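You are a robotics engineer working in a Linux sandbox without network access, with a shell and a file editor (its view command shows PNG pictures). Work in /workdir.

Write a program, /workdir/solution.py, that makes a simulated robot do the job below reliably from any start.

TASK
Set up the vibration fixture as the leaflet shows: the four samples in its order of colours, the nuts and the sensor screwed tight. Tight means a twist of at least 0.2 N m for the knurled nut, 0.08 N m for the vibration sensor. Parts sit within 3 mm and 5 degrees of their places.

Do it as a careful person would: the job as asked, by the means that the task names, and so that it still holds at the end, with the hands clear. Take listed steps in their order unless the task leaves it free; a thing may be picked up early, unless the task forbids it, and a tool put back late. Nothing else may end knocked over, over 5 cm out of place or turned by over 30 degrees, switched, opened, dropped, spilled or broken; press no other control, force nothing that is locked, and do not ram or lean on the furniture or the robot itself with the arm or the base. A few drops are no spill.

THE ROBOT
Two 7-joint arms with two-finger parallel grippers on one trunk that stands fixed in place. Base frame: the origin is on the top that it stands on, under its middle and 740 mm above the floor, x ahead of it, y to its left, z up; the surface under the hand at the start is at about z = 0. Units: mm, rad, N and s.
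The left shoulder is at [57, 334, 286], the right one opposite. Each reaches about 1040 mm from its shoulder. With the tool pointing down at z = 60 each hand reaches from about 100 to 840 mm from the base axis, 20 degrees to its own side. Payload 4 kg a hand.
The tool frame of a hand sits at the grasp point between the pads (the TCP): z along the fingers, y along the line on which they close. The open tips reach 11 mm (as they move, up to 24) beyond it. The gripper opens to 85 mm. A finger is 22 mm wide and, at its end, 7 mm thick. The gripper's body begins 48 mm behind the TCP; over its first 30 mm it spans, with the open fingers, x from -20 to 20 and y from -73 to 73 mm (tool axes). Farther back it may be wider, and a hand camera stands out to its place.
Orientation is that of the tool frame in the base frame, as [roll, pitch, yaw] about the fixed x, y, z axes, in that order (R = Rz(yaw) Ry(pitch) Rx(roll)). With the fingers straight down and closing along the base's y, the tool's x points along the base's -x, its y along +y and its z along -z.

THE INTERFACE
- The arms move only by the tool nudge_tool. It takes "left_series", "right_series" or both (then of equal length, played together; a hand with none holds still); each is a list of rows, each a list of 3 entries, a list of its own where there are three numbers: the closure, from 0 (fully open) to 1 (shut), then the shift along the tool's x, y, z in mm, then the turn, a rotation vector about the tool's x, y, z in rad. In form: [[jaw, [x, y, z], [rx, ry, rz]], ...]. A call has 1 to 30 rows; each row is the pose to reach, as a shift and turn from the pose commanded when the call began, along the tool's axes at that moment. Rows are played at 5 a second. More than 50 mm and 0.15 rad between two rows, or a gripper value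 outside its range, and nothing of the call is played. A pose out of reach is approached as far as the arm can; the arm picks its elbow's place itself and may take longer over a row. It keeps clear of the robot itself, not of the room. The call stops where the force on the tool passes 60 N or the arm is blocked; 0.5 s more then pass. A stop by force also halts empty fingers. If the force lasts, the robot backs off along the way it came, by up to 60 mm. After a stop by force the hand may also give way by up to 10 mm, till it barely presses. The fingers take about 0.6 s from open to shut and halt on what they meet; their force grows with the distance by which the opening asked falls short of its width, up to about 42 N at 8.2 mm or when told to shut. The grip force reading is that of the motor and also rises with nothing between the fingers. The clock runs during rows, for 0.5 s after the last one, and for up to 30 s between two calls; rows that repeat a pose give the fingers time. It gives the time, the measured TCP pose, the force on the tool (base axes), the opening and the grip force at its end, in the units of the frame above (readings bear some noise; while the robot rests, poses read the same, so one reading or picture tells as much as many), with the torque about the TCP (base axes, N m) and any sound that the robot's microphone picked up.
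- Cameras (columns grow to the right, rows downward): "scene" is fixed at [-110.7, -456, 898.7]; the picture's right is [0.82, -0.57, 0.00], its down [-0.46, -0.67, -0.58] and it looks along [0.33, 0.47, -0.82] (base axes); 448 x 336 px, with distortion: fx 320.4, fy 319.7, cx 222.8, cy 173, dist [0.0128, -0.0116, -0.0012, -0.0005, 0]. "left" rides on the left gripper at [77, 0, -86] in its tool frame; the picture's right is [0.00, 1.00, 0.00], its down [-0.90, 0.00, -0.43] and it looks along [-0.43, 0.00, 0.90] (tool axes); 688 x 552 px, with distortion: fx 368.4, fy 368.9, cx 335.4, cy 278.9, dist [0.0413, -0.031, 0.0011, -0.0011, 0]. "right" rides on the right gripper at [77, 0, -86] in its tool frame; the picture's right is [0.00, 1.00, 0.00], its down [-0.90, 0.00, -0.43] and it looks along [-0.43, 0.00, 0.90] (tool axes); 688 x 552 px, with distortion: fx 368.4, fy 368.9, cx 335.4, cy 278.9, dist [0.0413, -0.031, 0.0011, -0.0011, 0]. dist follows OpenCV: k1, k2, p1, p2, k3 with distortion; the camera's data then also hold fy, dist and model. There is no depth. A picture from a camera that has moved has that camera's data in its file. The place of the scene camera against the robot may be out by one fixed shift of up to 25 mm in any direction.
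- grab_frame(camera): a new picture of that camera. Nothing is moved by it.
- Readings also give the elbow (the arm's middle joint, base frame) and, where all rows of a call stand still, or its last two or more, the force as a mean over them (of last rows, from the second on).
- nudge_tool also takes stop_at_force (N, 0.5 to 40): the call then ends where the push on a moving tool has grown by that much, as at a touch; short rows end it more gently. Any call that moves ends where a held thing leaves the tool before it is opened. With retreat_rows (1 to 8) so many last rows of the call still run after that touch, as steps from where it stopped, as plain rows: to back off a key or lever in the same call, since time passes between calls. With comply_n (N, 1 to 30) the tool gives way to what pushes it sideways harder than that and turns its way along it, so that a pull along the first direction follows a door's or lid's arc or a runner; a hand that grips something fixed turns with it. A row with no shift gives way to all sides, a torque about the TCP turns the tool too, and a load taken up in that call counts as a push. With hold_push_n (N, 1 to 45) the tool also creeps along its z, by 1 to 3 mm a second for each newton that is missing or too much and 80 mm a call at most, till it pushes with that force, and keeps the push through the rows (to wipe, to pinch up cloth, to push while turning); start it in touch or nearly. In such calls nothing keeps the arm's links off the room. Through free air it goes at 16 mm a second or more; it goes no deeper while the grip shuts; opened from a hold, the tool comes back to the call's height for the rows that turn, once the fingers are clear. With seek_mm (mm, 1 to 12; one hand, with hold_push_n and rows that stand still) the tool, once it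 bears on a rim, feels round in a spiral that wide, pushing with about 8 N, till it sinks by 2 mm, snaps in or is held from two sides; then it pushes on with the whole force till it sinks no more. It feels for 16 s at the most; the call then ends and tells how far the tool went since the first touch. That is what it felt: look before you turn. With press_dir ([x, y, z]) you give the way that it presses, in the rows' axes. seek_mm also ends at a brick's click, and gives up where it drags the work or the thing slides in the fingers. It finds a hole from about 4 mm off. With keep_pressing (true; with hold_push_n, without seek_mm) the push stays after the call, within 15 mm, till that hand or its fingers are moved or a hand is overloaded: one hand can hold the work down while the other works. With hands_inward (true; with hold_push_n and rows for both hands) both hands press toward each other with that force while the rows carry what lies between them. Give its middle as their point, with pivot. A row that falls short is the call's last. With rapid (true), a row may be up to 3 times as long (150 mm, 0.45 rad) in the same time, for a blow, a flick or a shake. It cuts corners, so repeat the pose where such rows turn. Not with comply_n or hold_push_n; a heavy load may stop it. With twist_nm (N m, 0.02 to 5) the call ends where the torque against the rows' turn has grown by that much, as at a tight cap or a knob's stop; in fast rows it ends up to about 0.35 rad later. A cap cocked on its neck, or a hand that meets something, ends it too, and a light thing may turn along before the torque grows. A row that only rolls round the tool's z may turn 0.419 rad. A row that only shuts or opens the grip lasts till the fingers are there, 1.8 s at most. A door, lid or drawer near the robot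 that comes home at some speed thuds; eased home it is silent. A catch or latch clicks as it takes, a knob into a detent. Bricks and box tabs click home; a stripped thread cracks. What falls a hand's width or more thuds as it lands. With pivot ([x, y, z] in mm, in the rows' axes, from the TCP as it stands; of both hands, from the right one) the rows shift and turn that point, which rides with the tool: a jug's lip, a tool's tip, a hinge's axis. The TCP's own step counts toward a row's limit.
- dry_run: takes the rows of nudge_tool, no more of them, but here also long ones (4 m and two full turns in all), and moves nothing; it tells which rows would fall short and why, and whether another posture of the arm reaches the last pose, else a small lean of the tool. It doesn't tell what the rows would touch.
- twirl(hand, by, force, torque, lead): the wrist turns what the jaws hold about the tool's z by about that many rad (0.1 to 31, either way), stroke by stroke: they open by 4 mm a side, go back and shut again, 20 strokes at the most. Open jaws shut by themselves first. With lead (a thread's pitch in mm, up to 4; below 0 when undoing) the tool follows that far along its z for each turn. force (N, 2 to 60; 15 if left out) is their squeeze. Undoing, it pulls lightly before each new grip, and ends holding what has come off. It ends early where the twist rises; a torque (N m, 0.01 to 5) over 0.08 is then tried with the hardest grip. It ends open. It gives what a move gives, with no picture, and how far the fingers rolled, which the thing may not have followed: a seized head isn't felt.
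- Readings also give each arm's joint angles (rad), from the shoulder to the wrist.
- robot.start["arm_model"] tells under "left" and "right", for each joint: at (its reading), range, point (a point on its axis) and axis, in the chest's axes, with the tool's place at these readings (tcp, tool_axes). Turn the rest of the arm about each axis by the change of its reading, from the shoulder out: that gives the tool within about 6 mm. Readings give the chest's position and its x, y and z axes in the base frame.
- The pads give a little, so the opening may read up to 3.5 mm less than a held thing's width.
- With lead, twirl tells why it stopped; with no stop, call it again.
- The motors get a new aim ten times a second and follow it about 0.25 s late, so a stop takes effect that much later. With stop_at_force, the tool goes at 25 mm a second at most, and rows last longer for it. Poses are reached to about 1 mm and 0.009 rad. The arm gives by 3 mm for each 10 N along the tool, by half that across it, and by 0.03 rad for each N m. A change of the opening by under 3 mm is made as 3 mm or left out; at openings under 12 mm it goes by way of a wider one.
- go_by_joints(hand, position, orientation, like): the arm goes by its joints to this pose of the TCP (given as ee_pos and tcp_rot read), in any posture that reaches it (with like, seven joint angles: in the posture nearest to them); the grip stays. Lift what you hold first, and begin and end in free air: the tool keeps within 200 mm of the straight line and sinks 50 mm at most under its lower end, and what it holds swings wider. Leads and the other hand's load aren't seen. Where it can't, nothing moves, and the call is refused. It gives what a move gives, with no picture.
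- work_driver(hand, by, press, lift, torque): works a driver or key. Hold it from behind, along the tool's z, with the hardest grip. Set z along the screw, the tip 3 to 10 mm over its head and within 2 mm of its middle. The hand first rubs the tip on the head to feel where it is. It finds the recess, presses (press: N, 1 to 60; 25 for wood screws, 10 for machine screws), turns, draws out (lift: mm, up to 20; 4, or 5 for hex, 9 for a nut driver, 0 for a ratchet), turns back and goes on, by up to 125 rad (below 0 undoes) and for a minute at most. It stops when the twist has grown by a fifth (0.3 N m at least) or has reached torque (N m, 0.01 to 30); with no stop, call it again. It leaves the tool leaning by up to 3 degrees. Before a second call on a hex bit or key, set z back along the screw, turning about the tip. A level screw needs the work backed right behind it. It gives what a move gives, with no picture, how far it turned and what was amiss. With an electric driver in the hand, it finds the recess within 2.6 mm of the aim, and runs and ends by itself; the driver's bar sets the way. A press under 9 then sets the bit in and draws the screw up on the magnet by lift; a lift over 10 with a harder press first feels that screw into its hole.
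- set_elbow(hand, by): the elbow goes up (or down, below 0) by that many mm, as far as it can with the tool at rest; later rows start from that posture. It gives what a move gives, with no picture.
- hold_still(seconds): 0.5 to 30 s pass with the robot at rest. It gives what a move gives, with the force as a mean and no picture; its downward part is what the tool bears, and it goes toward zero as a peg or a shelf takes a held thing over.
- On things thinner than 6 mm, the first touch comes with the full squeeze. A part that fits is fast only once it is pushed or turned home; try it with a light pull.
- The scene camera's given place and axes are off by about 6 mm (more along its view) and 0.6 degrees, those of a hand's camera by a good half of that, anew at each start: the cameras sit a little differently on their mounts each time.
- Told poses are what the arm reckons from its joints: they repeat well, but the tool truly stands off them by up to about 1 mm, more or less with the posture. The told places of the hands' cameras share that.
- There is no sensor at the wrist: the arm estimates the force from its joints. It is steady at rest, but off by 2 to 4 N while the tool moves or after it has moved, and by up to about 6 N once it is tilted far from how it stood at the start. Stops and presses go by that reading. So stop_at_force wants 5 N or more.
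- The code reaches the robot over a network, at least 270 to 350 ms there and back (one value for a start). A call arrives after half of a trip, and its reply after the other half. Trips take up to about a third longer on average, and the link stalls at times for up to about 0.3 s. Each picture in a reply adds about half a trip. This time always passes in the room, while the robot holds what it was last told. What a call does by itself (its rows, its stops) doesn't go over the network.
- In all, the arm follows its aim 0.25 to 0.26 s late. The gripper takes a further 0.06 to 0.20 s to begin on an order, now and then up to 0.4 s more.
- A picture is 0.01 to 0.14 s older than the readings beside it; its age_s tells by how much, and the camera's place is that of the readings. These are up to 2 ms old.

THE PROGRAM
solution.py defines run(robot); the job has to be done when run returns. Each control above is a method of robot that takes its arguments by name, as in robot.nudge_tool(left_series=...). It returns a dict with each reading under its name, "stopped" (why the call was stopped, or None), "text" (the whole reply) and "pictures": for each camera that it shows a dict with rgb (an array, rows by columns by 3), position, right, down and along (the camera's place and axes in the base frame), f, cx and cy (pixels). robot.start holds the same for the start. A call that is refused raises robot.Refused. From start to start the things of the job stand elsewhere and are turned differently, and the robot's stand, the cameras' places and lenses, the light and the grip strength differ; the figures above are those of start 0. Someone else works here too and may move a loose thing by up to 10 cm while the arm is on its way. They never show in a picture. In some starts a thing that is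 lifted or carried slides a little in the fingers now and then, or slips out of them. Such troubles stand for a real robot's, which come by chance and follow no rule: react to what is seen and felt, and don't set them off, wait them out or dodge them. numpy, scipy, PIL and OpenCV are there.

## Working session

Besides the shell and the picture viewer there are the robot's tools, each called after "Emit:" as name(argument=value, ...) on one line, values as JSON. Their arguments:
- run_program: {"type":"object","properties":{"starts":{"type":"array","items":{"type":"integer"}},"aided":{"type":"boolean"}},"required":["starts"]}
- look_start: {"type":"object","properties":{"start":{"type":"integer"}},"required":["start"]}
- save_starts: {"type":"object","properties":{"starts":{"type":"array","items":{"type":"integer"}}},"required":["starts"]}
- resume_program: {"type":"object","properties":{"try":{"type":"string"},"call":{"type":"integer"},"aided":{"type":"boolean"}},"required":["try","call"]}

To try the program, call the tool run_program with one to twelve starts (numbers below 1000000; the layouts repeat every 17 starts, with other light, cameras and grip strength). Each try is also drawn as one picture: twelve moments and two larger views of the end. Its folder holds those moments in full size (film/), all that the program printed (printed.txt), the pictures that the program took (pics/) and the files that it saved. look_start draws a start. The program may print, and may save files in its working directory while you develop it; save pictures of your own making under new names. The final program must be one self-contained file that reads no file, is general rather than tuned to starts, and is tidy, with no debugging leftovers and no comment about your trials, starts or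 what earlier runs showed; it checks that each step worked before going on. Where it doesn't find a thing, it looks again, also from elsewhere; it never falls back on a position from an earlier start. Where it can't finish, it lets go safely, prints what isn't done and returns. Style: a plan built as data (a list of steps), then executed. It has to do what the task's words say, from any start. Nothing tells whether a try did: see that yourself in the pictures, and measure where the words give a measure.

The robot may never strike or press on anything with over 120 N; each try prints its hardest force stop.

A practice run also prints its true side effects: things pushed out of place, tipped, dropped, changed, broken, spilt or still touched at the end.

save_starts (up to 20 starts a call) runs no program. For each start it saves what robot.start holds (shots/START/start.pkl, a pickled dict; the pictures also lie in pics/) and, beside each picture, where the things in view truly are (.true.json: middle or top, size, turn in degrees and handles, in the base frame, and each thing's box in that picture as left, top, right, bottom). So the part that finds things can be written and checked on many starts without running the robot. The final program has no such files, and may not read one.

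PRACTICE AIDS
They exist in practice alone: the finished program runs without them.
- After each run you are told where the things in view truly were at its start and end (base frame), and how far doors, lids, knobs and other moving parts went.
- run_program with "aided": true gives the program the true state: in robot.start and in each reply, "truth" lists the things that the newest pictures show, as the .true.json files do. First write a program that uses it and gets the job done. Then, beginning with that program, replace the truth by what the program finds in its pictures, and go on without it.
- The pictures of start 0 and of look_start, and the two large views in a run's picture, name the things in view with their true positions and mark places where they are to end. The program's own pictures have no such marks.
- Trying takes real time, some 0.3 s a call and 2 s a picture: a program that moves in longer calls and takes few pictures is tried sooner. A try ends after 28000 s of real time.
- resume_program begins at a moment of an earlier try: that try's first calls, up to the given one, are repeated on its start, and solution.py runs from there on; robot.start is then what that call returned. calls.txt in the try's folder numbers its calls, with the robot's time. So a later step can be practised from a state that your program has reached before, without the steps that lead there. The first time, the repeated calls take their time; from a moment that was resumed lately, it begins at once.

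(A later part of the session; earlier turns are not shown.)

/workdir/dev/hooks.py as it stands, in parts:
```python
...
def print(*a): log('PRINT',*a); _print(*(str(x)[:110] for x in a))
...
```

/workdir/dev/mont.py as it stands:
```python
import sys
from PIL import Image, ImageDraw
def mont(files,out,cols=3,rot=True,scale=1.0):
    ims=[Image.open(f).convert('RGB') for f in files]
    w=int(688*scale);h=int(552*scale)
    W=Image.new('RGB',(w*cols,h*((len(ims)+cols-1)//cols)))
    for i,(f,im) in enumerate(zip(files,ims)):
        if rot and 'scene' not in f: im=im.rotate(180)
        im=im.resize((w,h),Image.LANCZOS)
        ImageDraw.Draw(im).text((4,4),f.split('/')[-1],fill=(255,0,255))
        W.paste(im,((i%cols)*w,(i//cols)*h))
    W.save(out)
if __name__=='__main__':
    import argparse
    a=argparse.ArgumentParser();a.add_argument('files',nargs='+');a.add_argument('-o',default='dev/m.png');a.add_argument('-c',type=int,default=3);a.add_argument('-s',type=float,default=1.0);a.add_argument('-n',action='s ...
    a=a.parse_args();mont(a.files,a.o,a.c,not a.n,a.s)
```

```bash
cd /workdir; cat dev/src/g_cell.py; cat dev/src/b_body.py
```

```text
# ---------------------------------------------------------------------------------------------
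# The workplace, as far as it is known
# ---------------------------------------------------------------------------------------------

# In the plate's frame: the table's free top and the partitions round it.
TABLE_AREA = np.array(((-400, -600), (400, 600)))
PARTITIONS = [box((398, -620, -20), (460, 620, 330)), box((135, -900, -20), (185, -598, 330)),
              box((-600, -1500, -20), (460, -650, 300))]
UNSEEN = box((-400, -900, 0), (1200, 900, 345))


class Cell:
    """The robot with what it has seen of the plate, the leaflet and the parts."""

    def __init__(self, robot):
        self.robot, self.reading = robot, robot.start
        self.arms = {side: Arm(self, side) for side in SIDE}
        self.plate = self.leaflet = self.holder = None
        self.parts = all_parts()
        self.working = None

    def call(self, control, **arguments):
        try:
            reply = getattr(self.robot, control)(**arguments)
        except self.robot.Refused as refusal:
            raise Trouble(f"{control} was refused: {refusal}") from refusal
        if "left_ee_pos" in reply:
            self.reading = reply
        return reply

    def walls(self):
        boxes = [] if self.plate is None else placed(self.plate, PARTITIONS)
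        return boxes + ([] if self.leaflet is None else placed(self.leaflet, LEAFLET_STAND))

    def screens(self):
        """The fixed things that may hide a part from the camera."""
        boxes = [] if self.plate is None else placed(self.plate, PLATE.boxes)
        return self.walls() + boxes + ([] if self.holder is None else placed(self.holder, HOLDER.boxes))

    def part_boxes(self, but=()):
        return [one for part in self.parts if part not in but and part.pose is not None for one in part.boxes()]

    def obstacles(self, but=()):
        return self.screens() + self.part_boxes(but) + [UNSEEN] * (self.leaflet is None)

    def on_table(self, points, margin=0.0):
        local = apply(inv(self.plate), points)[..., :2]
        inside = ((local > TABLE_AREA[0] + margin) & (local < TABLE_AREA[1] - margin)).all(-1)
        return (inside & (clearance(points[:, None], 0.0, self.screens()) > 0)
                & (clearance(points[:, None] * (1, 1, 0), 0.0, self.walls()) > 0))

    def over_plate(self, pose):
        point = np.array([(*origin(pose)[:2], PLATE_TOP / 2)])
        return clearance(point, 0.0, placed(self.plate, PLATE.boxes[:1])) < 0

    def table_points(self):
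        (front, right), (back, left) = TABLE_AREA
        points = apply(self.plate, np.mgrid[front + 30:back:40, right + 30:left:40, -8:-7].reshape(3, -1).T)
        solid = self.screens() + MAST[:1] + column("left") + column("right")
        return points[clearance(points[:, None], 10.0, solid) > 0]

    def view_of(self, point, distance, arms=None, unlike=(), along=(0, 0, -1)):
        """A picture of the point, by the hand that gets it most easily, from a side not used in `unlike`."""
        choices = []
        for arm in arms or self.arms.values():
            tools, cost = arm.view_choices(point, distance, along)
            for view in unlike:
                if view.arm is arm and norm(view.eye - point) < 2 * distance:
                    cost += 3 * np.exp(-norm(turn_of(inv(view.tool) @ tools), axis=1) ** 2)
            cost += 1.0 * (arm is not self.working)
            choices += [(cost[index], arm, tools[index]) for index in np.argsort(cost)[:3] if np.isfinite(cost[index])]
        for _, arm, tool in sorted(choices, key=lambda choice: choice[0]):
            with suppress(NoWay):
                arm.travel(tool)
                return arm.look()
        raise NoWay(f"no hand gets a view of {np.round(point)}")

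    # Finding the bearings

    def find_plate(self):
        views = []
        for x, y in ((280, 0), (260, -130), (280, 130), (380, 0), (200, 0), (280, 0)):
            view = self.view_of(np.array((x, y, 0.0)), 520, unlike=views)
            views.append(view)
            sight = view.sight(PLATE_TOP)
            for point in patches(view, sight, "grey", PLATE_TOP, 110):
                if 100 < point[0] < 520 and abs(point[1]) < 350:
                    score, pose = best_match(view, sight, PLATE, shift(z=PLATE_TOP), point, np.arange(-6, 7) / 5, 90)
                    pose, support = fit_edges([view], PLATE, pose, (5, 5, 0, 0, 0, 0.04))
                    if score > 0.7 and support > 0.5:
                        self.plate = pose
                        return views
        raise Trouble("the plate is nowhere to be seen")

    def find_leaflet(self, views):
        for _ in range(5):
            pose, score = leaflet_behind(views[-1], self.plate)
            if score > 0.7:
                self.leaflet = fit_edges(views[-1:], LEAFLET, pose, (4, 6, 0, 0, 0, 0.02))[0]
                return
            views.append(self.view_of(apply(self.plate, [(180, 80, 0)])[0], 520, unlike=views))
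        raise Trouble("the leaflet is nowhere to be seen")

    def calibrate_camera(self, arm):
        views, sightings = [], []
        for distance, aside in ((300, 60), (300, -60), (220, 0), (220, 30), (280, -30), (240, 0), (300, 0), (220, 0)):
            view = self.view_of(apply(self.plate, [(-25, aside, 0)])[0], distance, [arm], views)
            views.append(view)
            points, pixels = plate_dots(view, fit_edges([view], PLATE, self.plate, (3, 3, 2, 0, 0, 0.015))[0])
            if len(points) >= 10:
                sightings.append((view, points, pixels))
            if len(sightings) >= 5:
                arm.mount, self.plate, error = calibrate(sightings, self.plate)
                if error < 0.4:
                    return views
        raise Trouble(f"the {arm.side} camera could not be calibrated")

    def read_leaflet(self, views):
        """The order of the colours, from the leaflet's view from above."""
        for _ in range(5):
            panel = apply(self.leaflet @ LEANING, [(0, PANEL_AT[0], PANEL_AT[1] - 10)])[0]
            views.append(self.view_of(panel, 270, unlike=views[-1:], along=self.leaflet[:3, :3] @ (0.7, 0, -0.7)))
            self.leaflet = fit_edges(views, LEAFLET, self.leaflet, (3, 4, 0, 0, 0, 0.015))[0]
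            order = colour_order(views[-1], self.leaflet)
            if order:
                return order
        raise Trouble("the order of the colours can't be read from the leaflet")

    # Finding the parts

    def lost(self):
        held = [arm.load for arm in self.arms.values()]
        return [part for part in self.parts if part.pose is None and part not in held]

    def scan(self, points, distance, views):
        """Adds views, each of the place where most of the points are still unseen, till all are seen."""
        weights = np.ones(len(points))
        nearness = np.exp(-norm(points[:, None] - points, axis=2) ** 2 / (0.35 * distance) ** 2)

        def tick_off(view):
            close = norm(points - view.eye, axis=1) < 1.35 * distance
            weights[close & view.shows(points, self.screens(), border=25)] *= 0.05

        for view in views:
            tick_off(view)
        while (weights > 0.3).any():
            index = np.argmax(nearness @ np.where(weights > 0.3, weights, 0) * (weights > 0.3))
            with suppress(NoWay):
                views.append(self.view_of(points[index], distance, unlike=views))
                tick_off(views[-1])
            weights[norm(points - points[index], axis=1) < 60] *= 0.25

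    def evidence(self, views, part, pose):
        """Fits the part to the nearest views that show it. Gives how sure the find is, and the pose."""
        shape, screens = part.seen_as, self.screens() + self.part_boxes(but=[part])
        skin = apply(pose, shape.skin)
        views = [view for view in views if view.shows(skin, screens).mean() > 0.5]
        views = sorted(views, key=lambda view: norm(view.eye - origin(pose)))[:3]
        if not views:
            return 0.0, pose
        distances = np.array([norm(view.eye - origin(pose)) for view in views])
        turn = 3 / shape.radius * (len(part.turns(pose)) > 1)
        pose, support = fit_edges(views, shape, pose, (3, 3, 0, 0, 0, turn), about(z=heading(pose))[:3, :3], screens)
        scores = [match(view, view.sight(origin(pose)[2], screens), shape, pose, 2, 0.5)[0] for view in views]
        sure = (np.average(scores, weights=distances ** -4) + support) / 2 * (support > 0.35)
        if shape is SADDLE and pose[2, 2] < -0.9:
            sure -= 0.1     # the few edges of its blank underside are found on its top as well
        if part.handled and part.mark is not None and sure > 0:
            body, level = shift(*origin(pose @ part.shape.boxes[0].pose)), np.abs(pose[2, :3]).max() > 0.998
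            poses = [pose, body @ about(z=PI) @ inv(body) @ pose][:1 + level]
            marks = [np.mean([mark_shows(view, part, one) for view in views]) for one in poses]
            return sure + 0.1 * max(marks), poses[np.argmax(marks)]
        return sure, pose

    def finds(self, views, sights, part):
        """The places where the views seem to show such a part, with how sure each is."""
        shape, found = part.seen_as, []
        for rest in part.likely_rests():
            taken = []
            for view, sight in zip(views, sights):
                for point in patches(view, sight, part.look, origin(rest)[2], 22):
                    if self.on_table(point[None], 5)[0] and clearance(point[None], 0.0, taken) > 4:
                        score, pose = best_match(view, sight, shape, rest, point, part.turns(rest), 0.9 * shape.radius)
                        sure, pose = self.evidence(views, part, pose) if score > 0.45 else (0.0, pose)
                        if sure > 0.55 and self.on_table(origin(pose)[None])[0]:
                            found.append((sure, part.name, pose))
                        if sure > 0.75:
                            taken += placed(pose, shape.boxes)
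        return found

    def spot(self, views):
        """Looks for the lost parts in these views. The steel ones look alike, so they vie for the places."""
        for _, group in itertools.groupby(self.lost(), key=lambda part: part.look == "steel" or part.name):
            group = list(group)
            sights = [view.sight(10, self.screens() + self.part_boxes()) for view in views]
            kinds = {part.name: part for part in sorted(group, key=lambda part: part.handled)}
            finds = [find for part in kinds.values() for find in self.finds(views, sights, part)]
            for sure, name, pose in sorted(finds, key=lambda find: -find[0]):
                part = next((part for part in group if part.name == name and part.pose is None), None)
                if part and all(clearance(apply(pose, scale * part.shape.skin), 0.0, self.part_boxes()) > -3
                                for scale in (1, 0.3)):
                    part.pose, part.doubtful = pose, sure < 0.72

    def search(self, points, distance, views):
        """Looks over these points for the lost parts, and from close by at what it is in doubt about."""
        self.scan(points, distance, views)
        self.spot(views)
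        visited = []
        for _ in range(4):
            doubted = [part for part in self.parts if part.pose is not None and part.doubtful
                       and all(norm(origin(part.pose) - point) > 20 for point in visited)]
            for part in doubted:
                visited.append(origin(part.pose))
                with suppress(NoWay):
                    views.append(self.view_of(origin(part.pose), 130 + 1.4 * max(part.shape.radius, 50)))
            if not doubted:
                break
            for part in doubted:
                part.pose = None
            self.spot(views)
        for part in self.parts:
            part.doubtful = False

    def search_heap(self, part, point):
        """Looks from all sides for a part that may lie on or against other things, and then from closer by."""
        views, sure, pose = [], 0.0, shift(*point[:2], 30)
        for distance, tilt in ((300, 0.3), (200, 0.55)):
            for turn in scattered(1, 0, (0, 0, 9)) @ round_about(3) @ about(y=tilt):
                with suppress(NoWay):
                    views.append(self.view_of(origin(pose), distance, unlike=views, along=-turn[:3, 2]))
            sure, pose = StrayVolume(self, views, part, point).best() if views else (sure, pose)
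            if sure < 0.45:
                return
        if sure > 0.72:
            part.pose = pose

    def search_nearby(self, views=()):
        """Looks for the parts that have gone from their places, round where they were. A steel part may well have
        rolled away, and is easily mistaken on the fixture, so it is only looked for on the table here."""
        places = [part.last_seen for part in self.lost() if part.last_seen is not None]
        if places:
            points = self.table_points()
            self.search(points[norm(points[:, None] - places, axis=2).min(1) < 135], 330, list(views))
        for part in self.lost():
            if part.last_seen is not None and part.handled and part.look != "steel":
                self.search_heap(part, part.last_seen)
        for part in self.parts:
            part.last_seen = None

    def loose(self, name):
        return [part for part in self.parts if part.name == name and not part.fitted and part.pose is not None]

    def at_hand(self, name):
        """The loose parts of this kind. If none is known, the table is searched for them, and then the fixture."""
        for distance in (440, 320):
            if not self.loose(name):
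                self.search(self.table_points(), distance, [])
        for part in self.lost():
            if not self.loose(name) and part.name == name:
                part.handled, part.seen_as = True, part.shape
                self.search_heap(part, apply(self.plate, [(-25, 0, 0)])[0])
        if not self.loose(name):
            raise Trouble(f"no {name} is to be found")
        return self.loose(name)

    def review(self, view, target):
        """Takes the target's pose afresh from a close view, and looks whether its neighbours are still there."""
        for part in self.parts:
            if part is target or part.pose is None or part.fitted or gap(part.pose, target.pose)[0] > 220:
                continue
            screens = self.screens() + self.part_boxes(but=[part])
            if view.shows(apply(part.pose, part.seen_as.skin), screens).mean() > 0.8:
                if match(view, view.sight(origin(part.pose)[2], screens), part.seen_as, part.pose, 10)[0] < 0.2:
                    part.lose()
        sight = view.sight(origin(target.pose)[2], self.screens() + self.part_boxes(but=[target]))
        slid = [best_match(view, sight, target.seen_as, rest, origin(target.pose), target.turns(rest), 12)[1]
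                for rest in target.likely_rests()]
        (sure, pose), *others = [self.evidence([view], target, pose) for pose in (target.pose, *slid)]
        sure, pose = max((sure + 0.03, pose), *others, key=lambda one: one[0])
        enough = 0.45 if self.over_plate(pose) else 0.56
        if sure > (enough if norm(origin(pose) - origin(target.pose)) < 5 else 0.7):
            target.pose = pose
        else:
            target.lose()


# ---------------------------------------------------------------------------------------------
# The robot's body
# ---------------------------------------------------------------------------------------------

SIDE = {"left": 1, "right": -1}
UPPER_ARM, FOREARM, WRIST_TO_TCP = 421.0, 314.0, 310.0
JOINT_LIMIT = np.array((3.054, 2.199, 3.054, 2.531, 3.054, 2.042, 3.054))
SWIVELS = np.radians(np.arange(-75, 76, 15))
FULL_OPENING = 85.0
CAMERA_AT = np.array((77.0, 0.0, -86.0))

MAST = [Box(shift(z=10), np.array((0, 0, 15.0)), 48), box((-85, -15, 92), (70, 15, 106), 14),
        rod((6, 0, 100), (-158, 0, 718), 22), rod((-150, 0, 790), (-90, 0, 810), 70)]


def shoulder(side):
    return np.array((60.0, 330.0 * SIDE[side], 286.0))


def column(side):
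    """The fixed foot of an arm, and the shoulder that turns on it."""
    x, y, z = shoulder(side)
    return [rod((x, y, 0), (x, y, z), 47), box((x - 62, y - 30, 0), (x, y + 30, 120)),
            rod((x, y, z - 45), (x, y, z), 62)]


def tip_reach(opening):
    """How far the finger tips stand out beyond the TCP."""
    return np.sqrt(57.15 ** 2 - (opening / 2 - 4.9) ** 2) - 32.6


def finger_boxes(opening):
    """The gripper as the hand camera sees it, in the tool frame."""
    tip, inner = tip_reach(opening), opening / 2
    one = [box((-11.7, inner - 0.3, tip - 38), (11.7, inner + 8, tip - 1.5)),
           box((-9, inner + 5, tip - 40), (9, inner + 15, tip - 8)),
           box((-14, inner + 2, tip - 58), (14, inner + 26, tip - 38)),
           box((-20, max(inner - 2, 1.5), -80), (20, inner + 24, tip - 50)),
           box((-14, inner + 16, -90), (14, 78, tip - 48))]
    return one + placed(about(z=PI), one) + [box((-38, -42, -140), (38, 42, -74))]


def hand_balls(opening):
    """Centres and radii of balls that fill the hand up to the wrist, in the tool frame."""
    tip, inner = tip_reach(opening), opening / 2
    half = [(x, inner + 3.5, tip - back, 3.5) for x in (-7.5, -2.5, 2.5, 7.5) for back in (3.5, 9, 17, 26, 35)]
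    half += [(x, inner + 8, tip - back, 5) for x in (-3, 3) for back in (16, 24, 32)]
    half += [(0, inner + 13, tip - 47, 13), (0, inner + 17, tip - 62, 16), (0, 55, -72, 19), (0, 25, -68, 20),
             (55, 22, -155, 25)]
    balls = half + [(x, -y, z, radius) for x, y, z, radius in half]
    balls += [(82, 0, -98, 22), (58, 0, -115, 20), (0, 0, -WRIST_TO_TCP, 52)]
    balls += [(0, 0, z, 40) for z in (-105, -140, -180, -220, -265)]
    balls = np.array(balls, float)
    return balls[:, :3], balls[:, 3]


def euler_zyz(turns, sign):
    """The angles of three joints (roll, bend, roll) for these rotations, with the bend's sign given."""
    return (np.arctan2(sign * turns[..., 1, 2], sign * turns[..., 0, 2]),
            sign * np.arccos(np.clip(turns[..., 2, 2], -1, 1)),
            np.arctan2(sign * turns[..., 2, 1], -sign * turns[..., 2, 0]))


def postures(side, tools):
    """Joint angles (n, swivels, 7) and elbows for n tool poses, with the elbow up; and the wrists."""
    wrist = origin(tools) - WRIST_TO_TCP * tools[:, :3, 2]
    reach = wrist - shoulder(side)
    length = norm(reach, axis=1, keepdims=True)
    along = reach / length
    length = np.clip(length, UPPER_ARM - FOREARM + 1, UPPER_ARM + FOREARM - 1)
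    across = np.cross(along, (0, 0, 1.0))
    across /= norm(across, axis=1, keepdims=True) + 1e-9
    foot = (UPPER_ARM ** 2 - FOREARM ** 2 + length ** 2) / (2 * length)
    out = np.cos(SWIVELS)[:, None] * np.cross(across, along)[:, None] + np.sin(SWIVELS)[:, None] * across[:, None]
    upper = ((foot * along)[:, None] + np.sqrt(UPPER_ARM ** 2 - foot ** 2)[:, None] * out) / UPPER_ARM
    lower = ((length * along)[:, None] - UPPER_ARM * upper) / FOREARM
    hinge = np.cross(upper, lower)
    hinge /= norm(hinge, axis=-1, keepdims=True)
    upper_axes = np.stack((np.cross(hinge, upper), hinge, upper), -1)
    lower_axes = np.stack((np.cross(hinge, lower), hinge, lower), -1)
    in_wrist = np.swapaxes(lower_axes, -1, -2) @ (tools[:, None, :3, :3] * (-1, -1, 1))
    ahead, aside = (upper[..., :2] * along[:, None, :2]).sum(-1), (upper * across[:, None]).sum(-1)
    first = euler_zyz(upper_axes, np.where(ahead > -0.5 * np.abs(aside), 1, -1))
    last = euler_zyz(in_wrist, np.where(in_wrist[..., 0, 2] > -0.6 * np.abs(in_wrist[..., 1, 2]), 1, -1))
    bend = np.arccos(np.clip((upper * lower).sum(-1), -1, 1))
    sign = SIDE[side]
    joints = np.stack((*first, bend, *last), -1) * (-sign, 1, sign, 1, sign, 1, sign)
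    return joints, shoulder(side) + UPPER_ARM * upper, wrist


def bearings(tools, centre):
    """The directions of the wrist from a point for these tool poses, 0 being straight ahead."""
    x, y, _ = (origin(tools) - WRIST_TO_TCP * tools[:, :3, 2] - centre).T
    return np.arctan2(y, x)


def winds_round(side, tools):
    """Whether this way takes the wrist round behind its shoulder, or round behind the mast to the other side."""
    angles = bearings(tools, shoulder(side)), wrap(bearings(tools, (-100, 0, 0)) - 0.5 * SIDE[side])
    return (np.abs(np.diff(angles)) > PI).any()


def rated_postures(side, tools, robot, room):
    """The strain of each posture for each tool pose (inf if it can't be taken), and the postures.
    The arm picks its elbow's place with no regard to the room, so all likely places must clear it."""
    joints, elbow, wrist = postures(side, tools)
    share = np.linspace(0, 1, 6)[:, None]
    upper = shoulder(side) + share[1:] * (elbow - shoulder(side))[..., None, :]
    lower = elbow[..., None, :] + share[1:] * (wrist[:, None] - elbow)[..., None, :]
    links = np.concatenate((upper, lower), -2)
    free = np.minimum(clearance(links, 48.0, robot), clearance(links[:, 2:-2:2], 60.0, room).min(1, keepdims=True))
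    spare = (JOINT_LIMIT - np.abs(joints)) / (1, 1, 1, 0.3, 1, 0.6, 2.0)
    lean = joints[:, len(SWIVELS) // 2, 1:2]
    bearing = np.abs(bearings(tools, shoulder(side)))[:, None]
    shortfalls = (8 * (np.maximum(0.6 - spare, 0) ** 2).sum(-1), 0.6 * SWIVELS ** 2, (1 - free / 60) ** 2,
                  6 * (0.4 - joints[..., 5]).clip(0, 0.4), 6 * (0.7 - joints[..., 3]).clip(0),
                  10 * (0.25 - lean).clip(0), 3 * (bearing - 1.7).clip(0))
    barred = ((spare.min(-1) < 0.08) | (free < 0) | (joints[..., 3] < 0.3) | (elbow[..., 2] < 380)
              | (lean < -0.1) | (bearing > 2.85))
    return np.where(barred, np.inf, sum(shortfalls)), joints


def strain_along(strain, joints, first_roll):
    """The least strain with which the arm follows a way without its last joint passing its stop.
    Each pose that it can't take counts 1000; the last one counts much, as the arm is to work there."""
    neighbours = np.abs(SWIVELS - SWIVELS[:, None]) < 0.3
    total, roll = np.zeros(len(SWIVELS)), np.full(len(SWIVELS), first_roll)
    for cost, next_roll in zip(np.where(np.isinf(strain), 1000, strain), joints[..., 6]):
        total = cost + np.where(neighbours & (np.abs(next_roll[:, None] - roll) < 4.5), total, np.inf).min(1)
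        roll = next_roll
    return (total + 12 * (cost - cost.min()).clip(max=10)).min()
```

```bash
cd /workdir; cat runs/034_start209/printed.txt | head -8; cat > dev/pl.py <<'E'
import sys,glob,json,numpy as np
run,a,b=sys.argv[1],int(sys.argv[2]),int(sys.argv[3])
calls={int(l.split()[0]):l.strip() for l in open(f'/workdir/runs/{run}/calls.txt')}
fs=sorted(glob.glob(f'/workdir/runs/{run}/pics/*.json'),key=lambda f:int(f.split('/')[-1].split('_')[0]))
for f in fs:
    k=int(f.split('/')[-1].split('_')[0])
    if a<=k<=b:
        d=json.load(open(f)); p=np.array(d['position']); al=np.array(d['along'])
        print(f.split('/')[-1],calls.get(k,''),np.round(p),np.round(p-al*p[2]/al[2])[:2])
E
python3 dev/pl.py 034_start209 520 760
```

```text
Mishap: the saddle was not between the fingers as it should be
Mishap: the right arm stopped in row 6 (right hand): the held thing left the tool; the commanded pose is now the measured one
Mishap: the left arm stopped in row 6 (left hand): the held thing left the tool; the commanded pose is now the measured one
Mishap: no hand can get at the nut
Mishap: no hand can get at the nut
Mishap: no hand can get at the nut
Mishap: no hand can get at the nut
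Mishap: no hand can get at the nut
523_left.json 523 1085.0 s nudge_tool [261. 222. 177.] [268. 137.]
529_left.json 529 1099.5 s nudge_tool [260. 222. 177.] [268. 138.]
535_left.json 535 1116.0 s nudge_tool [260. 223. 176.] [267. 139.]
539_left.json 539 1124.2 s grab_frame [260. 223. 221.] [269. 117.]
542_left.json 542 1132.0 s nudge_tool [153. 102. 179.] [110.  28.]
545_left.json 545 1138.5 s grab_frame [154. 102. 114.] [126.  56.]
548_left.json 548 1146.9 s nudge_tool [154. 102. 179.] [110.  28.]
551_left.json 551 1153.3 s grab_frame [351.  30. 207.] [327. -65.]
553_left.json 553 1158.3 s nudge_tool [351.  29. 189.] [328. -58.]
562_left.json 562 1176.7 s nudge_tool [336.  31. 178.] [331. -55.]
569_left.json 569 1188.6 s nudge_tool [336.  31. 181.] [330. -55.]
574_left.json 574 1198.0 s nudge_tool [335.  30. 180.] [330. -55.]
580_left.json 580 1238.3 s nudge_tool [336.  30. 180.] [331. -55.]
586_left.json 586 1249.0 s nudge_tool [335.  30. 179.] [330. -55.]
592_left.json 592 1263.3 s grab_frame [335.  31. 178.] [331. -54.]
598_left.json 598 1284.6 s nudge_tool [335.  31. 178.] [331. -54.]
604_left.json 604 1295.5 s dry_run [335.  31. 177.] [331. -53.]
609_left.json 609 1307.8 s set_elbow [336.  30. 176.] [331. -53.]
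614_left.json 614 1318.1 s grab_frame [336.  31. 222.] [330. -75.]
617_left.json 617 1324.4 s grab_frame [212. -62. 120.] [ 35. -14.]
620_left.json 620 1332.7 s nudge_tool [189. -54.  62.] [ 96. -30.]
629_left.json 629 1359.3 s nudge_tool [ 135. -119.  328.] [56. 15.]
632_left.json 632 1369.1 s grab_frame [202.  57. 303.] [ 13. -13.]
637_left.json 637 1410.5 s nudge_tool [475. 326. 419.] [294. 334.]
642_left.json 642 1419.6 s grab_frame [ 368. -319.  449.] [ 331. -254.]
647_left.json 647 1433.4 s dry_run [ -2. 684. 420.] [ 82. 523.]
654_left.json 654 1453.9 s dry_run [   8. -199.  453.] [  84. -200.]
658_left.json 658 1463.0 s dry_run [567. 562. 448.] [528. 625.]
666_right.json 666 1482.8 s nudge_tool [-31. 159. 451.] [ 46. 159.]
670_right.json 670 1491.5 s nudge_tool [ 569. -479.  447.] [ 530. -544.]
673_right.json 673 1498.7 s nudge_tool [511. -64. 433.] [409. 114.]
683_left.json 683 1526.1 s nudge_tool [-119. -344.  417.] [  36. -441.]
688_left.json 688 1537.7 s grab_frame [671. 524. 399.] [577. 273.]
692_left.json 692 1574.3 s dry_run [292. -40. 378.] [-57. -37.]
695_left.json 695 1579.7 s dry_run [474. 326. 418.] [292. 334.]
699_left.json 699 1588.5 s dry_run [ 370. -319.  449.] [ 331. -254.]
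703_left.json 703 1602.0 s dry_run [ -0. 684. 415.] [ 83. 522.]
711_left.json 711 1629.0 s nudge_tool [  11. -201.  450.] [  88. -199.]
715_left.json 715 1636.0 s nudge_tool [567. 562. 451.] [529. 627.]
722_right.json 722 1654.2 s nudge_tool [-30. 161. 451.] [ 47. 161.]
726_right.json 726 1662.8 s nudge_tool [ 571. -477.  448.] [ 531. -541.]
729_right.json 729 1669.4 s nudge_tool [510. -66. 433.] [410. 112.]
739_left.json 739 1693.4 s grab_frame [-119. -342.  418.] [  35. -439.]
747_left.json 747 1740.8 s dry_run [670. 526. 399.] [577. 273.]
750_left.json 750 1745.5 s dry_run [288. -40. 378.] [-58. -38.]
753_left.json 753 1752.9 s grab_frame [475. 325. 418.] [294. 335.]
757_left.json 757 1764.3 s grab_frame [ 369. -319.  450.] [ 332. -255.]
```

```bash
cd /workdir; P=runs/034_start209/pics; python3 dev/mont.py $P/617_left.png $P/620_left.png $P/629_left.png $P/632_left.png -c 2 -o dev/m1.png
```

```text
(no output)
```

View /workdir/dev/m1.png

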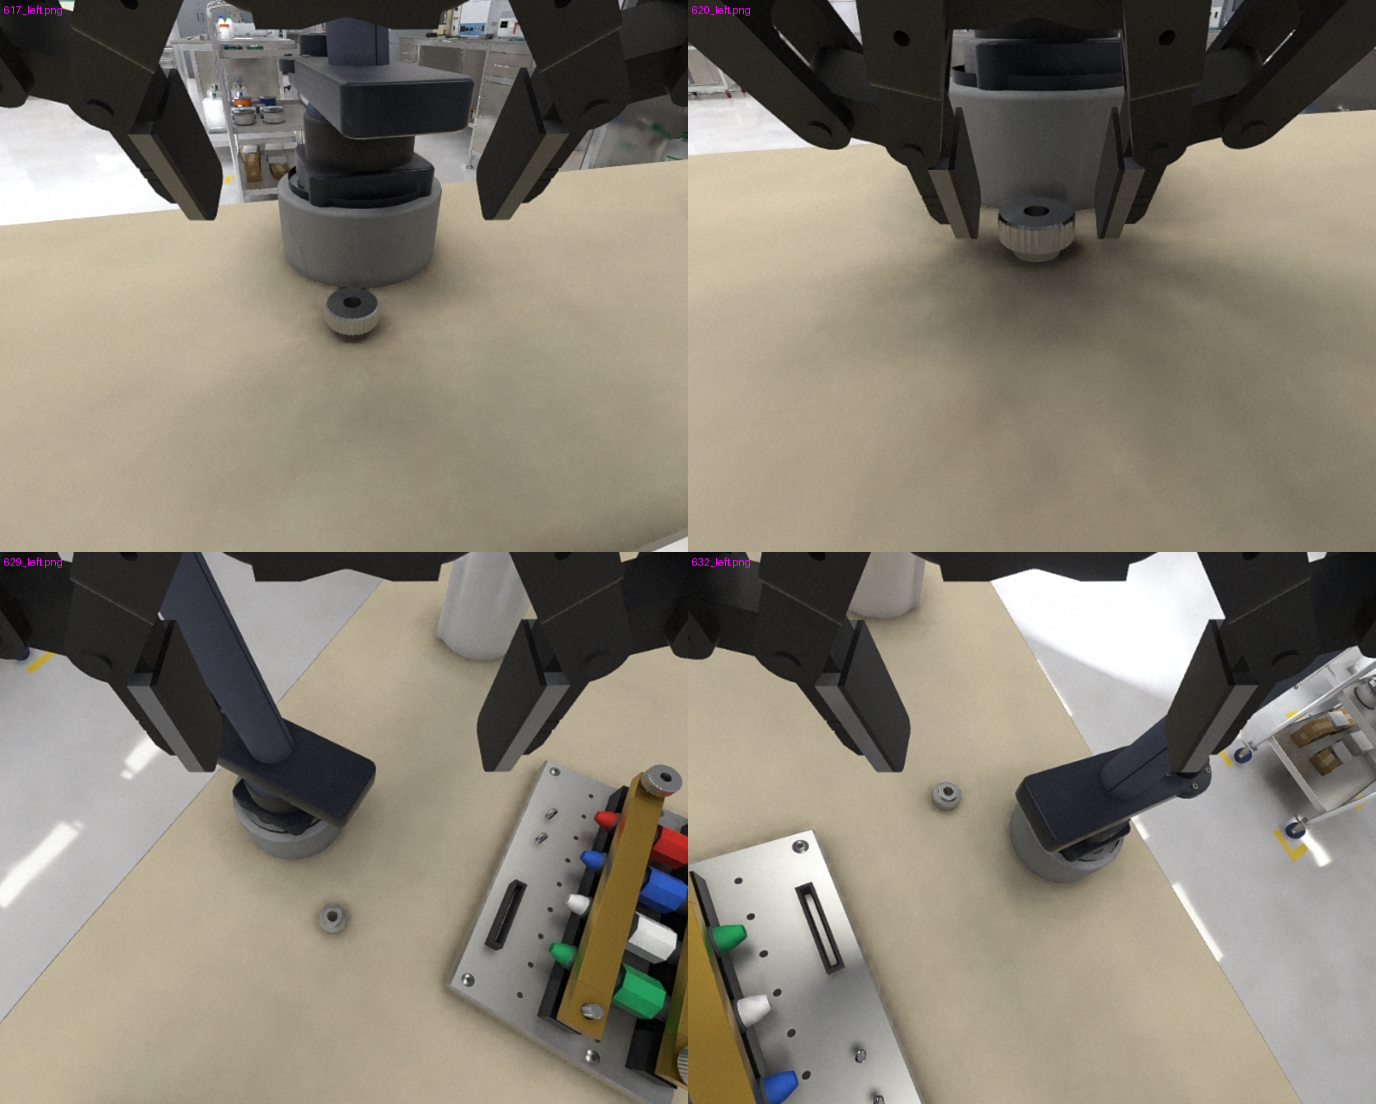

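```bash
cd /workdir; cat dev/ev_drops.py; cat dev/lib.py; cat dev/src/c_shapes.py
```

```text
import sys,re,glob,numpy as np
n=0
for f in sorted(glob.glob('/workdir/runs/*/log.txt')):
    t0=None; takes=0; out=[]; last=None; hz=0
    for l in open(f):
        m=re.search(r'> take (\w+) (.*?) \[',l)
        if m: what=m[2]; t0=None; takes+=1; hz=None; state='open'
        m=re.search(r'nudge [lr](\d+) .*t=(\d+) \[([^]]*)\].* w (\S+)',l)
        if m:
            t=int(m[2]); p=np.array(m[3].split(),float); last=(t,p)
        if 'HOLD' in l and takes:
            mm=re.search(r"HOLD \[([^]]*)\]",l)
            if not mm: continue
            z=float(mm[1].split()[2])
            if hz is None: t0=last; 
            if abs(z-(hz or 0))>2: out.append(f'slide {what} {z-(hz or 0):+.1f} after {last[0]-t0[0]}s {np.linalg.norm(last[1]-t0[1]):.0f}mm')
            hz=z
        if 'PRINT' in l and 'left the tool' in l:
            out.append(f'DROP {what} '+('in lift' if t0 is None else f'after {last[0]-t0[0]}s {np.linalg.norm(last[1]-t0[1]):.0f}mm at {last[1]}'))
    print(f.split('/')[-2],takes,'; '.join(out))
import glob,pickle,sys,json,time
for f in sorted(glob.glob('/workdir/dev/src/[a-d]*.py')): exec(compile(open(f).read(),f,'exec'))
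from PIL import Image,ImageDraw
np.set_printoptions(precision=2,suppress=True,linewidth=200)
class A:
    def __init__(s,side,m=np.zeros(6)): s.side=side; s.mount=frame(m[:3],m[3:6]); s.table_colour=None
def mkview(p,arms,screens=[]):
    h=p['hand'];r=p['reading']
    v=View(p,arms[h],frame(r[h+'_ee_pos'],Rotation.from_euler('xyz',r[h+'_tcp_rot']).as_rotvec()),r[h+'_grip_width'],screens); v.tag=p.get('tag'); return v
def overlay(v,shape,pose,size=480,pad=1.15,gamma=1,centre=None,half=None,draw=True,text=''):
    pts,_=shape.outline(apply(inv(pose),[v.eye])[0]); pts=apply(pose,pts); u=v.project(pts); ok=v.shows(pts)
    c=(u.min(0)+u.max(0))/2 if centre is None else v.project(np.array(centre,float)); h=int(max(np.ptp(u,axis=0))/2*pad)+3 if half is None else half
    x0,y0=int(c[0])-h,int(c[1])-h; z=size/(2*h)
    im=Image.fromarray((255*(v.rgb/255.)**gamma).astype(np.uint8)).crop((x0,y0,x0+2*h,y0+2*h)).resize((size,size),Image.BICUBIC); d=ImageDraw.Draw(im)
    if draw:
        for x,y in (u[ok]-[x0,y0]+.5)*z: d.ellipse((x-1,y-1,x+1,y+1),fill=(255,0,255))
    d.text((3,3),text,fill=(255,0,0))
    return im
def sheet(ims,out,cols):
    w,h=ims[0].size; W=Image.new('RGB',(w*cols,h*((len(ims)+cols-1)//cols)))
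    for i,im in enumerate(ims): W.paste(im,((i%cols)*w,(i//cols)*h))
    W.save(out)
def truth_pose(t):
    n=t['name']; c=np.array(t['centre']); y=np.radians(t['yaw'])
    if 'mated' in n: return sample_shape(n.split()[0]), shift(c[0],c[1],13.5)@about(z=y+PI/2)
    if n=='vee saddle': return SADDLE, shift(*c)@about(z=y)
    if n=='clamp bar': return BAR, shift(*c)@about(z=y)
    if n=='knurled nut': return NUT, shift(c[0],c[1],7.5)
    if n=='sensor block': return BLOCK, shift(c[0],c[1],10)@about(z=y)
    if n=='lot tag': return TAG, shift(c[0],c[1],30.5)@about(z=y)
    if n=='tag holder': return HOLDER, shift(c[0],c[1],0)@about(z=y)
    if n=='leaflet': return LEAFLET, shift(c[0],c[1],0)@about(z=y+PI/2)@shift(-96)
    if n=='vibration sensor': return SENSOR, shift(c[0],c[1],9.5)@about(z=y)@about(y=PI/2)@shift(z=-3.5)
def start_views(k):
    st=pickle.load(open(f'/workdir/shots/{k}/start.pkl','rb'))
    arms={h:A(h) for h in SIDE}
    V=[mkview(dict(st['pictures'][h],hand=h,reading=st),arms) for h in SIDE]
    T={}
    for h in('left','right','scene'):
        for t in json.load(open(f'/workdir/shots/{k}/pics/000_{h}.true.json'))['things']: T[t['name'],tuple(t['centre'])]=t
    return V,list(T.values())
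for f in sorted(glob.glob('/workdir/dev/src/[e-z]*.py')): exec(compile(open(f).read(),f,'exec'))
def load_pics(run):
    P=pickle.load(open(f'/workdir/runs/{run}/pics.pkl','rb'))
    for p in P:
        if 'png' in p: p['rgb']=cv2.imdecode(p['png'],cv2.IMREAD_UNCHANGED)
    return P
class Fake:
    class Refused(Exception): pass
    def __init__(s,r): s.start=r
def load_cell(run,index=-1):
    P=load_pics(run); d=pickle.load(open(f'/workdir/runs/{run}/cell.pkl','rb'))
    c=Cell(Fake(P[index]['reading'])); c.plate,c.leaflet=d['plate'],d['leaflet']; V=[]
    for h,m in d['mounts'].items(): c.arms[h].mount=m
    for p in P:
        if p['hand']=='scene': V.append(None); continue
        c.reading=p['reading']; a=c.arms[p['hand']]
        v=View(p,a,a.tool,a.opening,a.robot_around(at_rest=False)+a.links()[:2]); v.tag=p['tag']; v.reading=p['reading']; v.call=p['call']; v.truth=p['truth']; V.append(v)
    c.reading=P[index]['reading']
    c.truth=list({(t['name'],tuple(np.round(np.array(t['centre'])/8))):t for p in P for t in p['truth'] or []}.values())
    return c,V
def topmap(c,V,step=2.5):
    u,v=np.mgrid[560:-520:-step,800:-800:-step]; P=apply(c.plate,np.c_[u.ravel(),v.ravel(),np.full(u.size,-18.)])
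    acc=np.zeros(u.shape+(3,)); W=np.zeros(u.shape)
    for w in V:
        px=w.project(P).reshape(u.shape+(2,)); ok=(px>3).all(-1)&(px<(684,548)).all(-1)
        d=norm(P-w.eye,axis=1).reshape(u.shape); wt=ok*read_at(w.sight(0,placed(c.leaflet,LEAFLET_STAND[:1])),px)*((w.eye[2]/d)**8*(300/d)**2)
        acc+=wt[...,None]*read_at(w.rgb,px); W+=wt
    im=Image.fromarray((acc/(W[...,None]+1e-9)).astype(np.uint8)); d=ImageDraw.Draw(im)
    (f,r),(b,l)=TABLE_AREA; d.rectangle([(800-l)/step,(560-b)/step,(800-r)/step,(560-f)/step],outline='red')
    return im
NAMES={'vee saddle':'saddle','clamp bar':'bar','knurled nut':'nut','sensor block':'block','lot tag':'tag','vibration sensor':'sensor'}
def nm(t): return NAMES.get(t['name'],t['name'].replace('mated pair','sample'))
def truth_cell(k):
    V,T=start_views(k); st=pickle.load(open(f'/workdir/shots/{k}/start.pkl','rb'))
    c=Cell(Fake(st)); x,y,a={2:(249,-200,0),8:(250,100,0),15:(250,-100,0),6:(318,105,-45),16:(318,105,-45)}.get(k,(300,50,0))
    c.plate=shift(x,y,18)@about(z=np.radians(a)); c.leaflet=c.plate@shift(175,100,-18)
    for t in T:
        if t['name']=='leaflet': c.leaflet=truth_pose(t)[1]
        p=next((p for p in c.parts if p.name==nm(t) and p.pose is None),None)
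        if p and all(q.pose is None or norm(origin(q.pose)-t['centre'])>12 for q in c.parts): p.pose=truth_pose(t)[1]
    return c
def draw_cell(c,s=0.55):
    im=Image.new('RGB',(int(1200*s),int(950*s)),'white'); d=ImageDraw.Draw(im)
    px=lambda P:np.c_[600-P[:,1],750-P[:,0]]*s
    def poly(P,col): d.polygon([tuple(q) for q in cv2.convexHull(px(P).astype(np.float32))[:,0]],outline=col)
    for b in c.screens()+MAST+column('left')+column('right'):
        a=np.arange(16)*PI/8; P=apply(b.pose,np.array(list(itertools.product((-1,1),repeat=3)))*b.half)
        poly((P[:,None]+b.radius*np.c_[np.cos(a),np.sin(a),0*a]).reshape(-1,3),'grey')
    for p in c.parts:
        if p.pose is not None:
            for so in p.seen_as.solids: poly(apply(p.pose,so.points),{'steel':'purple','grey':'black','white':'cyan','yellow':'orange',None:'black'}.get(so.look,so.look))
    return im
def show_fits(run,idx,out='dev/m1.png',cols=3,scale=1.0):
    P=load_pics(run); F=pickle.load(open(f'/workdir/runs/{run}/fits.pkl','rb')); ims=[]
    for i in idx:
        p=P[i]; a=A(p['hand']); a.mount=p['mount']; v=mkview(p,{p['hand']:a})
        im=Image.fromarray(v.rgb).resize((int(688*scale),int(552*scale)),Image.BICUBIC); d=ImageDraw.Draw(im)
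        for k,name,p0,p1,su,spread,axes,scr in F:
            if k==i:
                sh=globals().get(name) if name!='sample' else sample_shape('red')
                pts=apply(p1,sh.outline(apply(inv(p1),[v.eye])[0])[0]); pts=pts[v.shows(pts,[Box(*b) for b in scr])]
                for x,y in (v.project(pts)+.5)*scale: d.point((x,y),fill=(255,0,255) if name!='PLATE' else (0,200,0))
        im=im.rotate(180); ImageDraw.Draw(im).text((3,3),f'{i} {p["tag"]}',fill='red'); ims.append(im)
    sheet(ims,out,cols)
def state_cell(run,k=0):
    S=pickle.load(open(f'/workdir/runs/{run}/states.pkl','rb'))[k]; P=load_pics(run)
    c=Cell(Fake(min(P,key=lambda p:abs(p['call']-S['call']))['reading']))
    c.plate,c.leaflet,c.holder=S['plate'],S['leaflet'],S['holder']
    for h,a in c.arms.items(): a.mount,a.table_colour,a.closure=S['arms'][h]
    for p,(p.pose,p.last_seen,p.handled,p.fitted,bare) in zip(c.parts,S['parts']):
        if bare: p.seen_as=p.shape
    return c
# ---------------------------------------------------------------------------------------------
# The shapes of the things
# ---------------------------------------------------------------------------------------------

class Solid:
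    """A convex piece of a thing, and the material that it looks like (None if that can't be relied on)."""

    def __init__(self, points, look):
        self.points, self.look = np.array(points, float), look
        self.hull = ConvexHull(self.points)
        self.planes = np.unique(self.hull.equations.round(6), axis=0)

    def depth(self, points):
        return -(points @ self.planes[:, :3].T + self.planes[:, 3]).max(1)

    def hides(self, eye, points):
        start = self.planes[:, :3] @ eye + self.planes[:, 3] + 0.1
        rate = (points - eye) @ self.planes[:, :3].T + 1e-12
        crossing = -start / rate
        enter = np.where(rate < 0, crossing, 0).max(1)
        return enter < np.where(rate > 0, crossing, 1).min(1).clip(max=1)

    def coloured(self, pose, eye):
        """The corners of the faces that show the material. Bright metal mirrors the table,
        save for the faces that mirror what is above."""
        points = apply(pose, self.points)
        if self.look != "steel":
            return points
        normals, ray = self.hull.equations[:, :3] @ pose[:3, :3].T, points.mean(0) - eye
        facing = normals @ ray
        return points[np.unique(self.hull.simplices[(facing < 0) & (ray[2] > 2 * facing * normals[:, 2])])]

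    def edges(self, spacing, least):
        """Rows of: a point on an edge, the edge's direction, and the normals of its two faces."""
        rows = []
        for face, (corners, neighbours) in enumerate(zip(self.hull.simplices, self.hull.neighbors)):
            for opposite, other in enumerate(neighbours):
                first, second = self.hull.equations[[face, other], :3]
                if other > face and first @ second < 0.9999:
                    start, end = self.points[np.delete(corners, opposite)]
                    count = max(least, int(norm(end - start) / spacing + RANDOM.random()))
                    rows += [np.r_[start + (end - start) * (k + 0.5) / count, (end - start) / norm(end - start),
                                   first, second] for k in range(count)]
        return np.array(rows)


def cuboid(low, high, look):
    return Solid(list(itertools.product(*zip(low, high))), look)


def bevelled(low, high, bevel, look):
    corners = np.array(list(itertools.product(*zip(low, high))))
    inward = bevel * np.sign(corners.mean(0) - corners)
    return Solid(np.vstack([corners + inward * others for others in 1 - np.eye(3)]), look)


def turned(profile, look, sides=32, at=np.eye(4)):
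    """A round or many-sided piece about z, from pairs of corner radius and height."""
    angles = (np.arange(sides) + 0.5) * 2 * PI / sides
    return Solid(apply(at, [(r * np.cos(a), r * np.sin(a), z) for r, z in profile for a in angles]), look)


class Shape:
    """A thing made of convex pieces. Holes are rims (x, y, z, radius, +1 on top or -1 below).
    Its edges are kept as points at this spacing, at least so many on each."""

    def __init__(self, solids, holes=(), spacing=2.5, least=0):
        self.solids = solids
        angles = np.arange(20) * PI / 10
        circle = np.c_[np.cos(angles), np.sin(angles), 0 * angles]
        self.rims = [((x, y, z) + radius * circle, np.array((0, 0, facing))) for x, y, z, radius, facing in holes]
        self.boxes = [box(solid.points.min(0), solid.points.max(0)) for solid in solids]
        self.corners = np.vstack([solid.points for solid in solids])
        self.radius = norm(self.corners, axis=1).max()
        edges = []
        for solid in solids:
            rows = solid.edges(spacing, least)
            for other in solids:
                if other is not solid:
                    rows = rows[other.depth(rows[:, :3]) < -0.05]
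            edges.append(rows)
        for rim, facing in self.rims:
            edges.append(np.c_[rim, np.roll(circle, 5, 0), 0 * rim + facing, 0 * rim])
        self.edges = np.vstack(edges)
        cells = (self.edges[:, :3] // 7).astype(int)
        self.skin = self.edges[np.unique(cells, axis=0, return_index=True)[1], :3]

    def outline(self, eye):
        """Points and directions of the edges that show from the eye, in the shape's own frame."""
        points, directions, first, second = np.hsplit(self.edges, 4)
        faces = [((eye - points) * normal).sum(1) > 0 for normal in (first, second)]
        shown = (faces[0] != faces[1]) | (faces[0] & ((first * second).sum(1) < 0.85))
        points, directions = points[shown], directions[shown]
        free = ~np.any([solid.hides(eye, points) for solid in self.solids], axis=0)
        return points[free], directions[free]


STUD_U, STUD_V, STUD_TOP = 32.0, 96.0, 54.0
VEES = (63.0, 21.0, -21.0, -63.0)
PLATE_TOP = 18.0
BLOCK_AT, SLOT_AT = (-86.0, 45.0), (-90.0, -50.0)
STUDS = [(u, v) for v in (STUD_V, -STUD_V) for u in (STUD_U, -STUD_U)]
PLATE_DOTS = np.array([(u, v, 0.0) for u in (0, -58) for v in range(-100, 101, 25)])
LENGTHWISE = about(y=PI / 2)


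def plate_shape():
    """Its origin is on the top face between the studs; x points to the back, y to the left."""
    (block_u, block_v), (slot_u, slot_v) = BLOCK_AT, SLOT_AT
    stud = ((4, 0), (4, STUD_TOP - 1.5), (3.2, STUD_TOP))
    return Shape([bevelled((-108, -122, -PLATE_TOP), (58, 122, 0), 2.0, "grey"),
                  cuboid((slot_u - 4.8, slot_v - 28.7, 0), (slot_u + 4.8, slot_v + 28.7, 15), "black")]
                 + [turned(stud, "grey", 16, shift(u, v)) for u, v in STUDS]
                 + [turned(((3, 0), (3, 12)), "grey", 16, shift(block_u, block_v + v)) for v in (-14, 14)],
                 [(u, v, 0, 1.7, 1) for u, v, _ in PLATE_DOTS])


def saddle_shape():
    marks = (108, *VEES, -108)
    solids = [cuboid((-108, -11, -10), (108, 11, 0), "black")]
    for high, low in zip(marks, marks[1:]):
        top = (low + 10 * (low > -108), high - 10 * (high < 108))
        solids.append(Solid([(x, y, z) for y in (-11, 11) for z, span in ((0, (low, high)), (10, top)) for x in span],
                            "black"))
    return Shape(solids, [(x, 0, 10 * up, 4.4, up) for x in (-STUD_V, STUD_V) for up in (1, -1)], 3.0)


def sample_shape(colour):
    return Shape([turned(((14.6, -13), (14.6, 13)), colour, 8, LENGTHWISE)]
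                 + [turned(((9, 13 * end), (9, 44.3 * end)), "grey", at=LENGTHWISE) for end in (1, -1)]
                 + [turned(((7.9, 44.3 * end), (4.2, 56.5 * end)), colour, at=LENGTHWISE) for end in (1, -1)])


PLATE, SADDLE = plate_shape(), saddle_shape()
BAR = Shape([cuboid((-108, -11, -6), (108, 11, 6), "gold")],
            [(x, 0, 6 * up, 4.4, up) for x in (-STUD_V, STUD_V) for up in (1, -1)], 3.0)
NUT = Shape([turned(((12.9, -2.6), (12.2, 7.5)), "steel"), turned(((8.1, -7.5), (8.1, -2.6)), None, 24)],
            [(0, 0, 7.5 * up, 4.0, up) for up in (1, -1)], 2.0)
NUT_BOSS = Shape([turned(((8.1, -7.5), (8.1, -3)), None, 24)], spacing=0.7)
BLOCK = Shape([cuboid((-23, -12, -10), (23, 12, 10), "blue"), turned(((2.5, 10), (2.5, 17)), None, 16)],
              [(x, 0, 10 * up, 3.3, up) for x in (-14, 14) for up in (1, -1)], 2.0)
BLOCK_STUD = Shape([turned(((2.5, 11), (2.5, 17)), None, 16)], spacing=0.4)
SENSOR = Shape([turned(((11, -13), (11, -4)), "steel", 6), turned(((9, -4), (9, 12.5)), "steel"),
                turned(((3, 12.5), (3, 19.5)), "gold", 16)], [(0, 0, -13, 3.0, -1)], 1.5)
TAG = Shape([cuboid((-25, -1.5, -22.5), (25, 1.5, 22.5), "yellow")], least=12)
LETTERING = Shape([cuboid((-18, -1.9, 7), (18, 1.9, 12), None)], spacing=1.0)
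HOLDER = Shape([bevelled((-34, -18, -30.5), (34, 18, -22.5), 1.5, None),
                cuboid((-28.7, -4.8, -22.5), (28.7, 4.8, -7.5), None)])
TAG_IN_HOLDER = Shape([cuboid((-25, -1.5, -7.5), (25, 1.5, 22.5), "yellow"), *HOLDER.solids], least=6)

# The leaflet's origin is the middle of its lower edge; x points away from the reader.
LEANING = about(y=PI / 6)
LEAFLET = Shape([Solid(apply(LEANING, list(itertools.product((0, 2), (-210, 210), (0, 306)))), "white")], spacing=8.0)
LEAFLET_STAND = placed(LEANING, [box((0, -210, 0), (4, 210, 306), 2)]) + [
    box((0, -210, 0), (195, 210, 3)), box((80, -210, 0), (190, 210, 130)), box((140, -210, 0), (170, 210, 240))]
PANEL_AT, PANEL_SCALE = (-102.0, 60.0), 0.42
```

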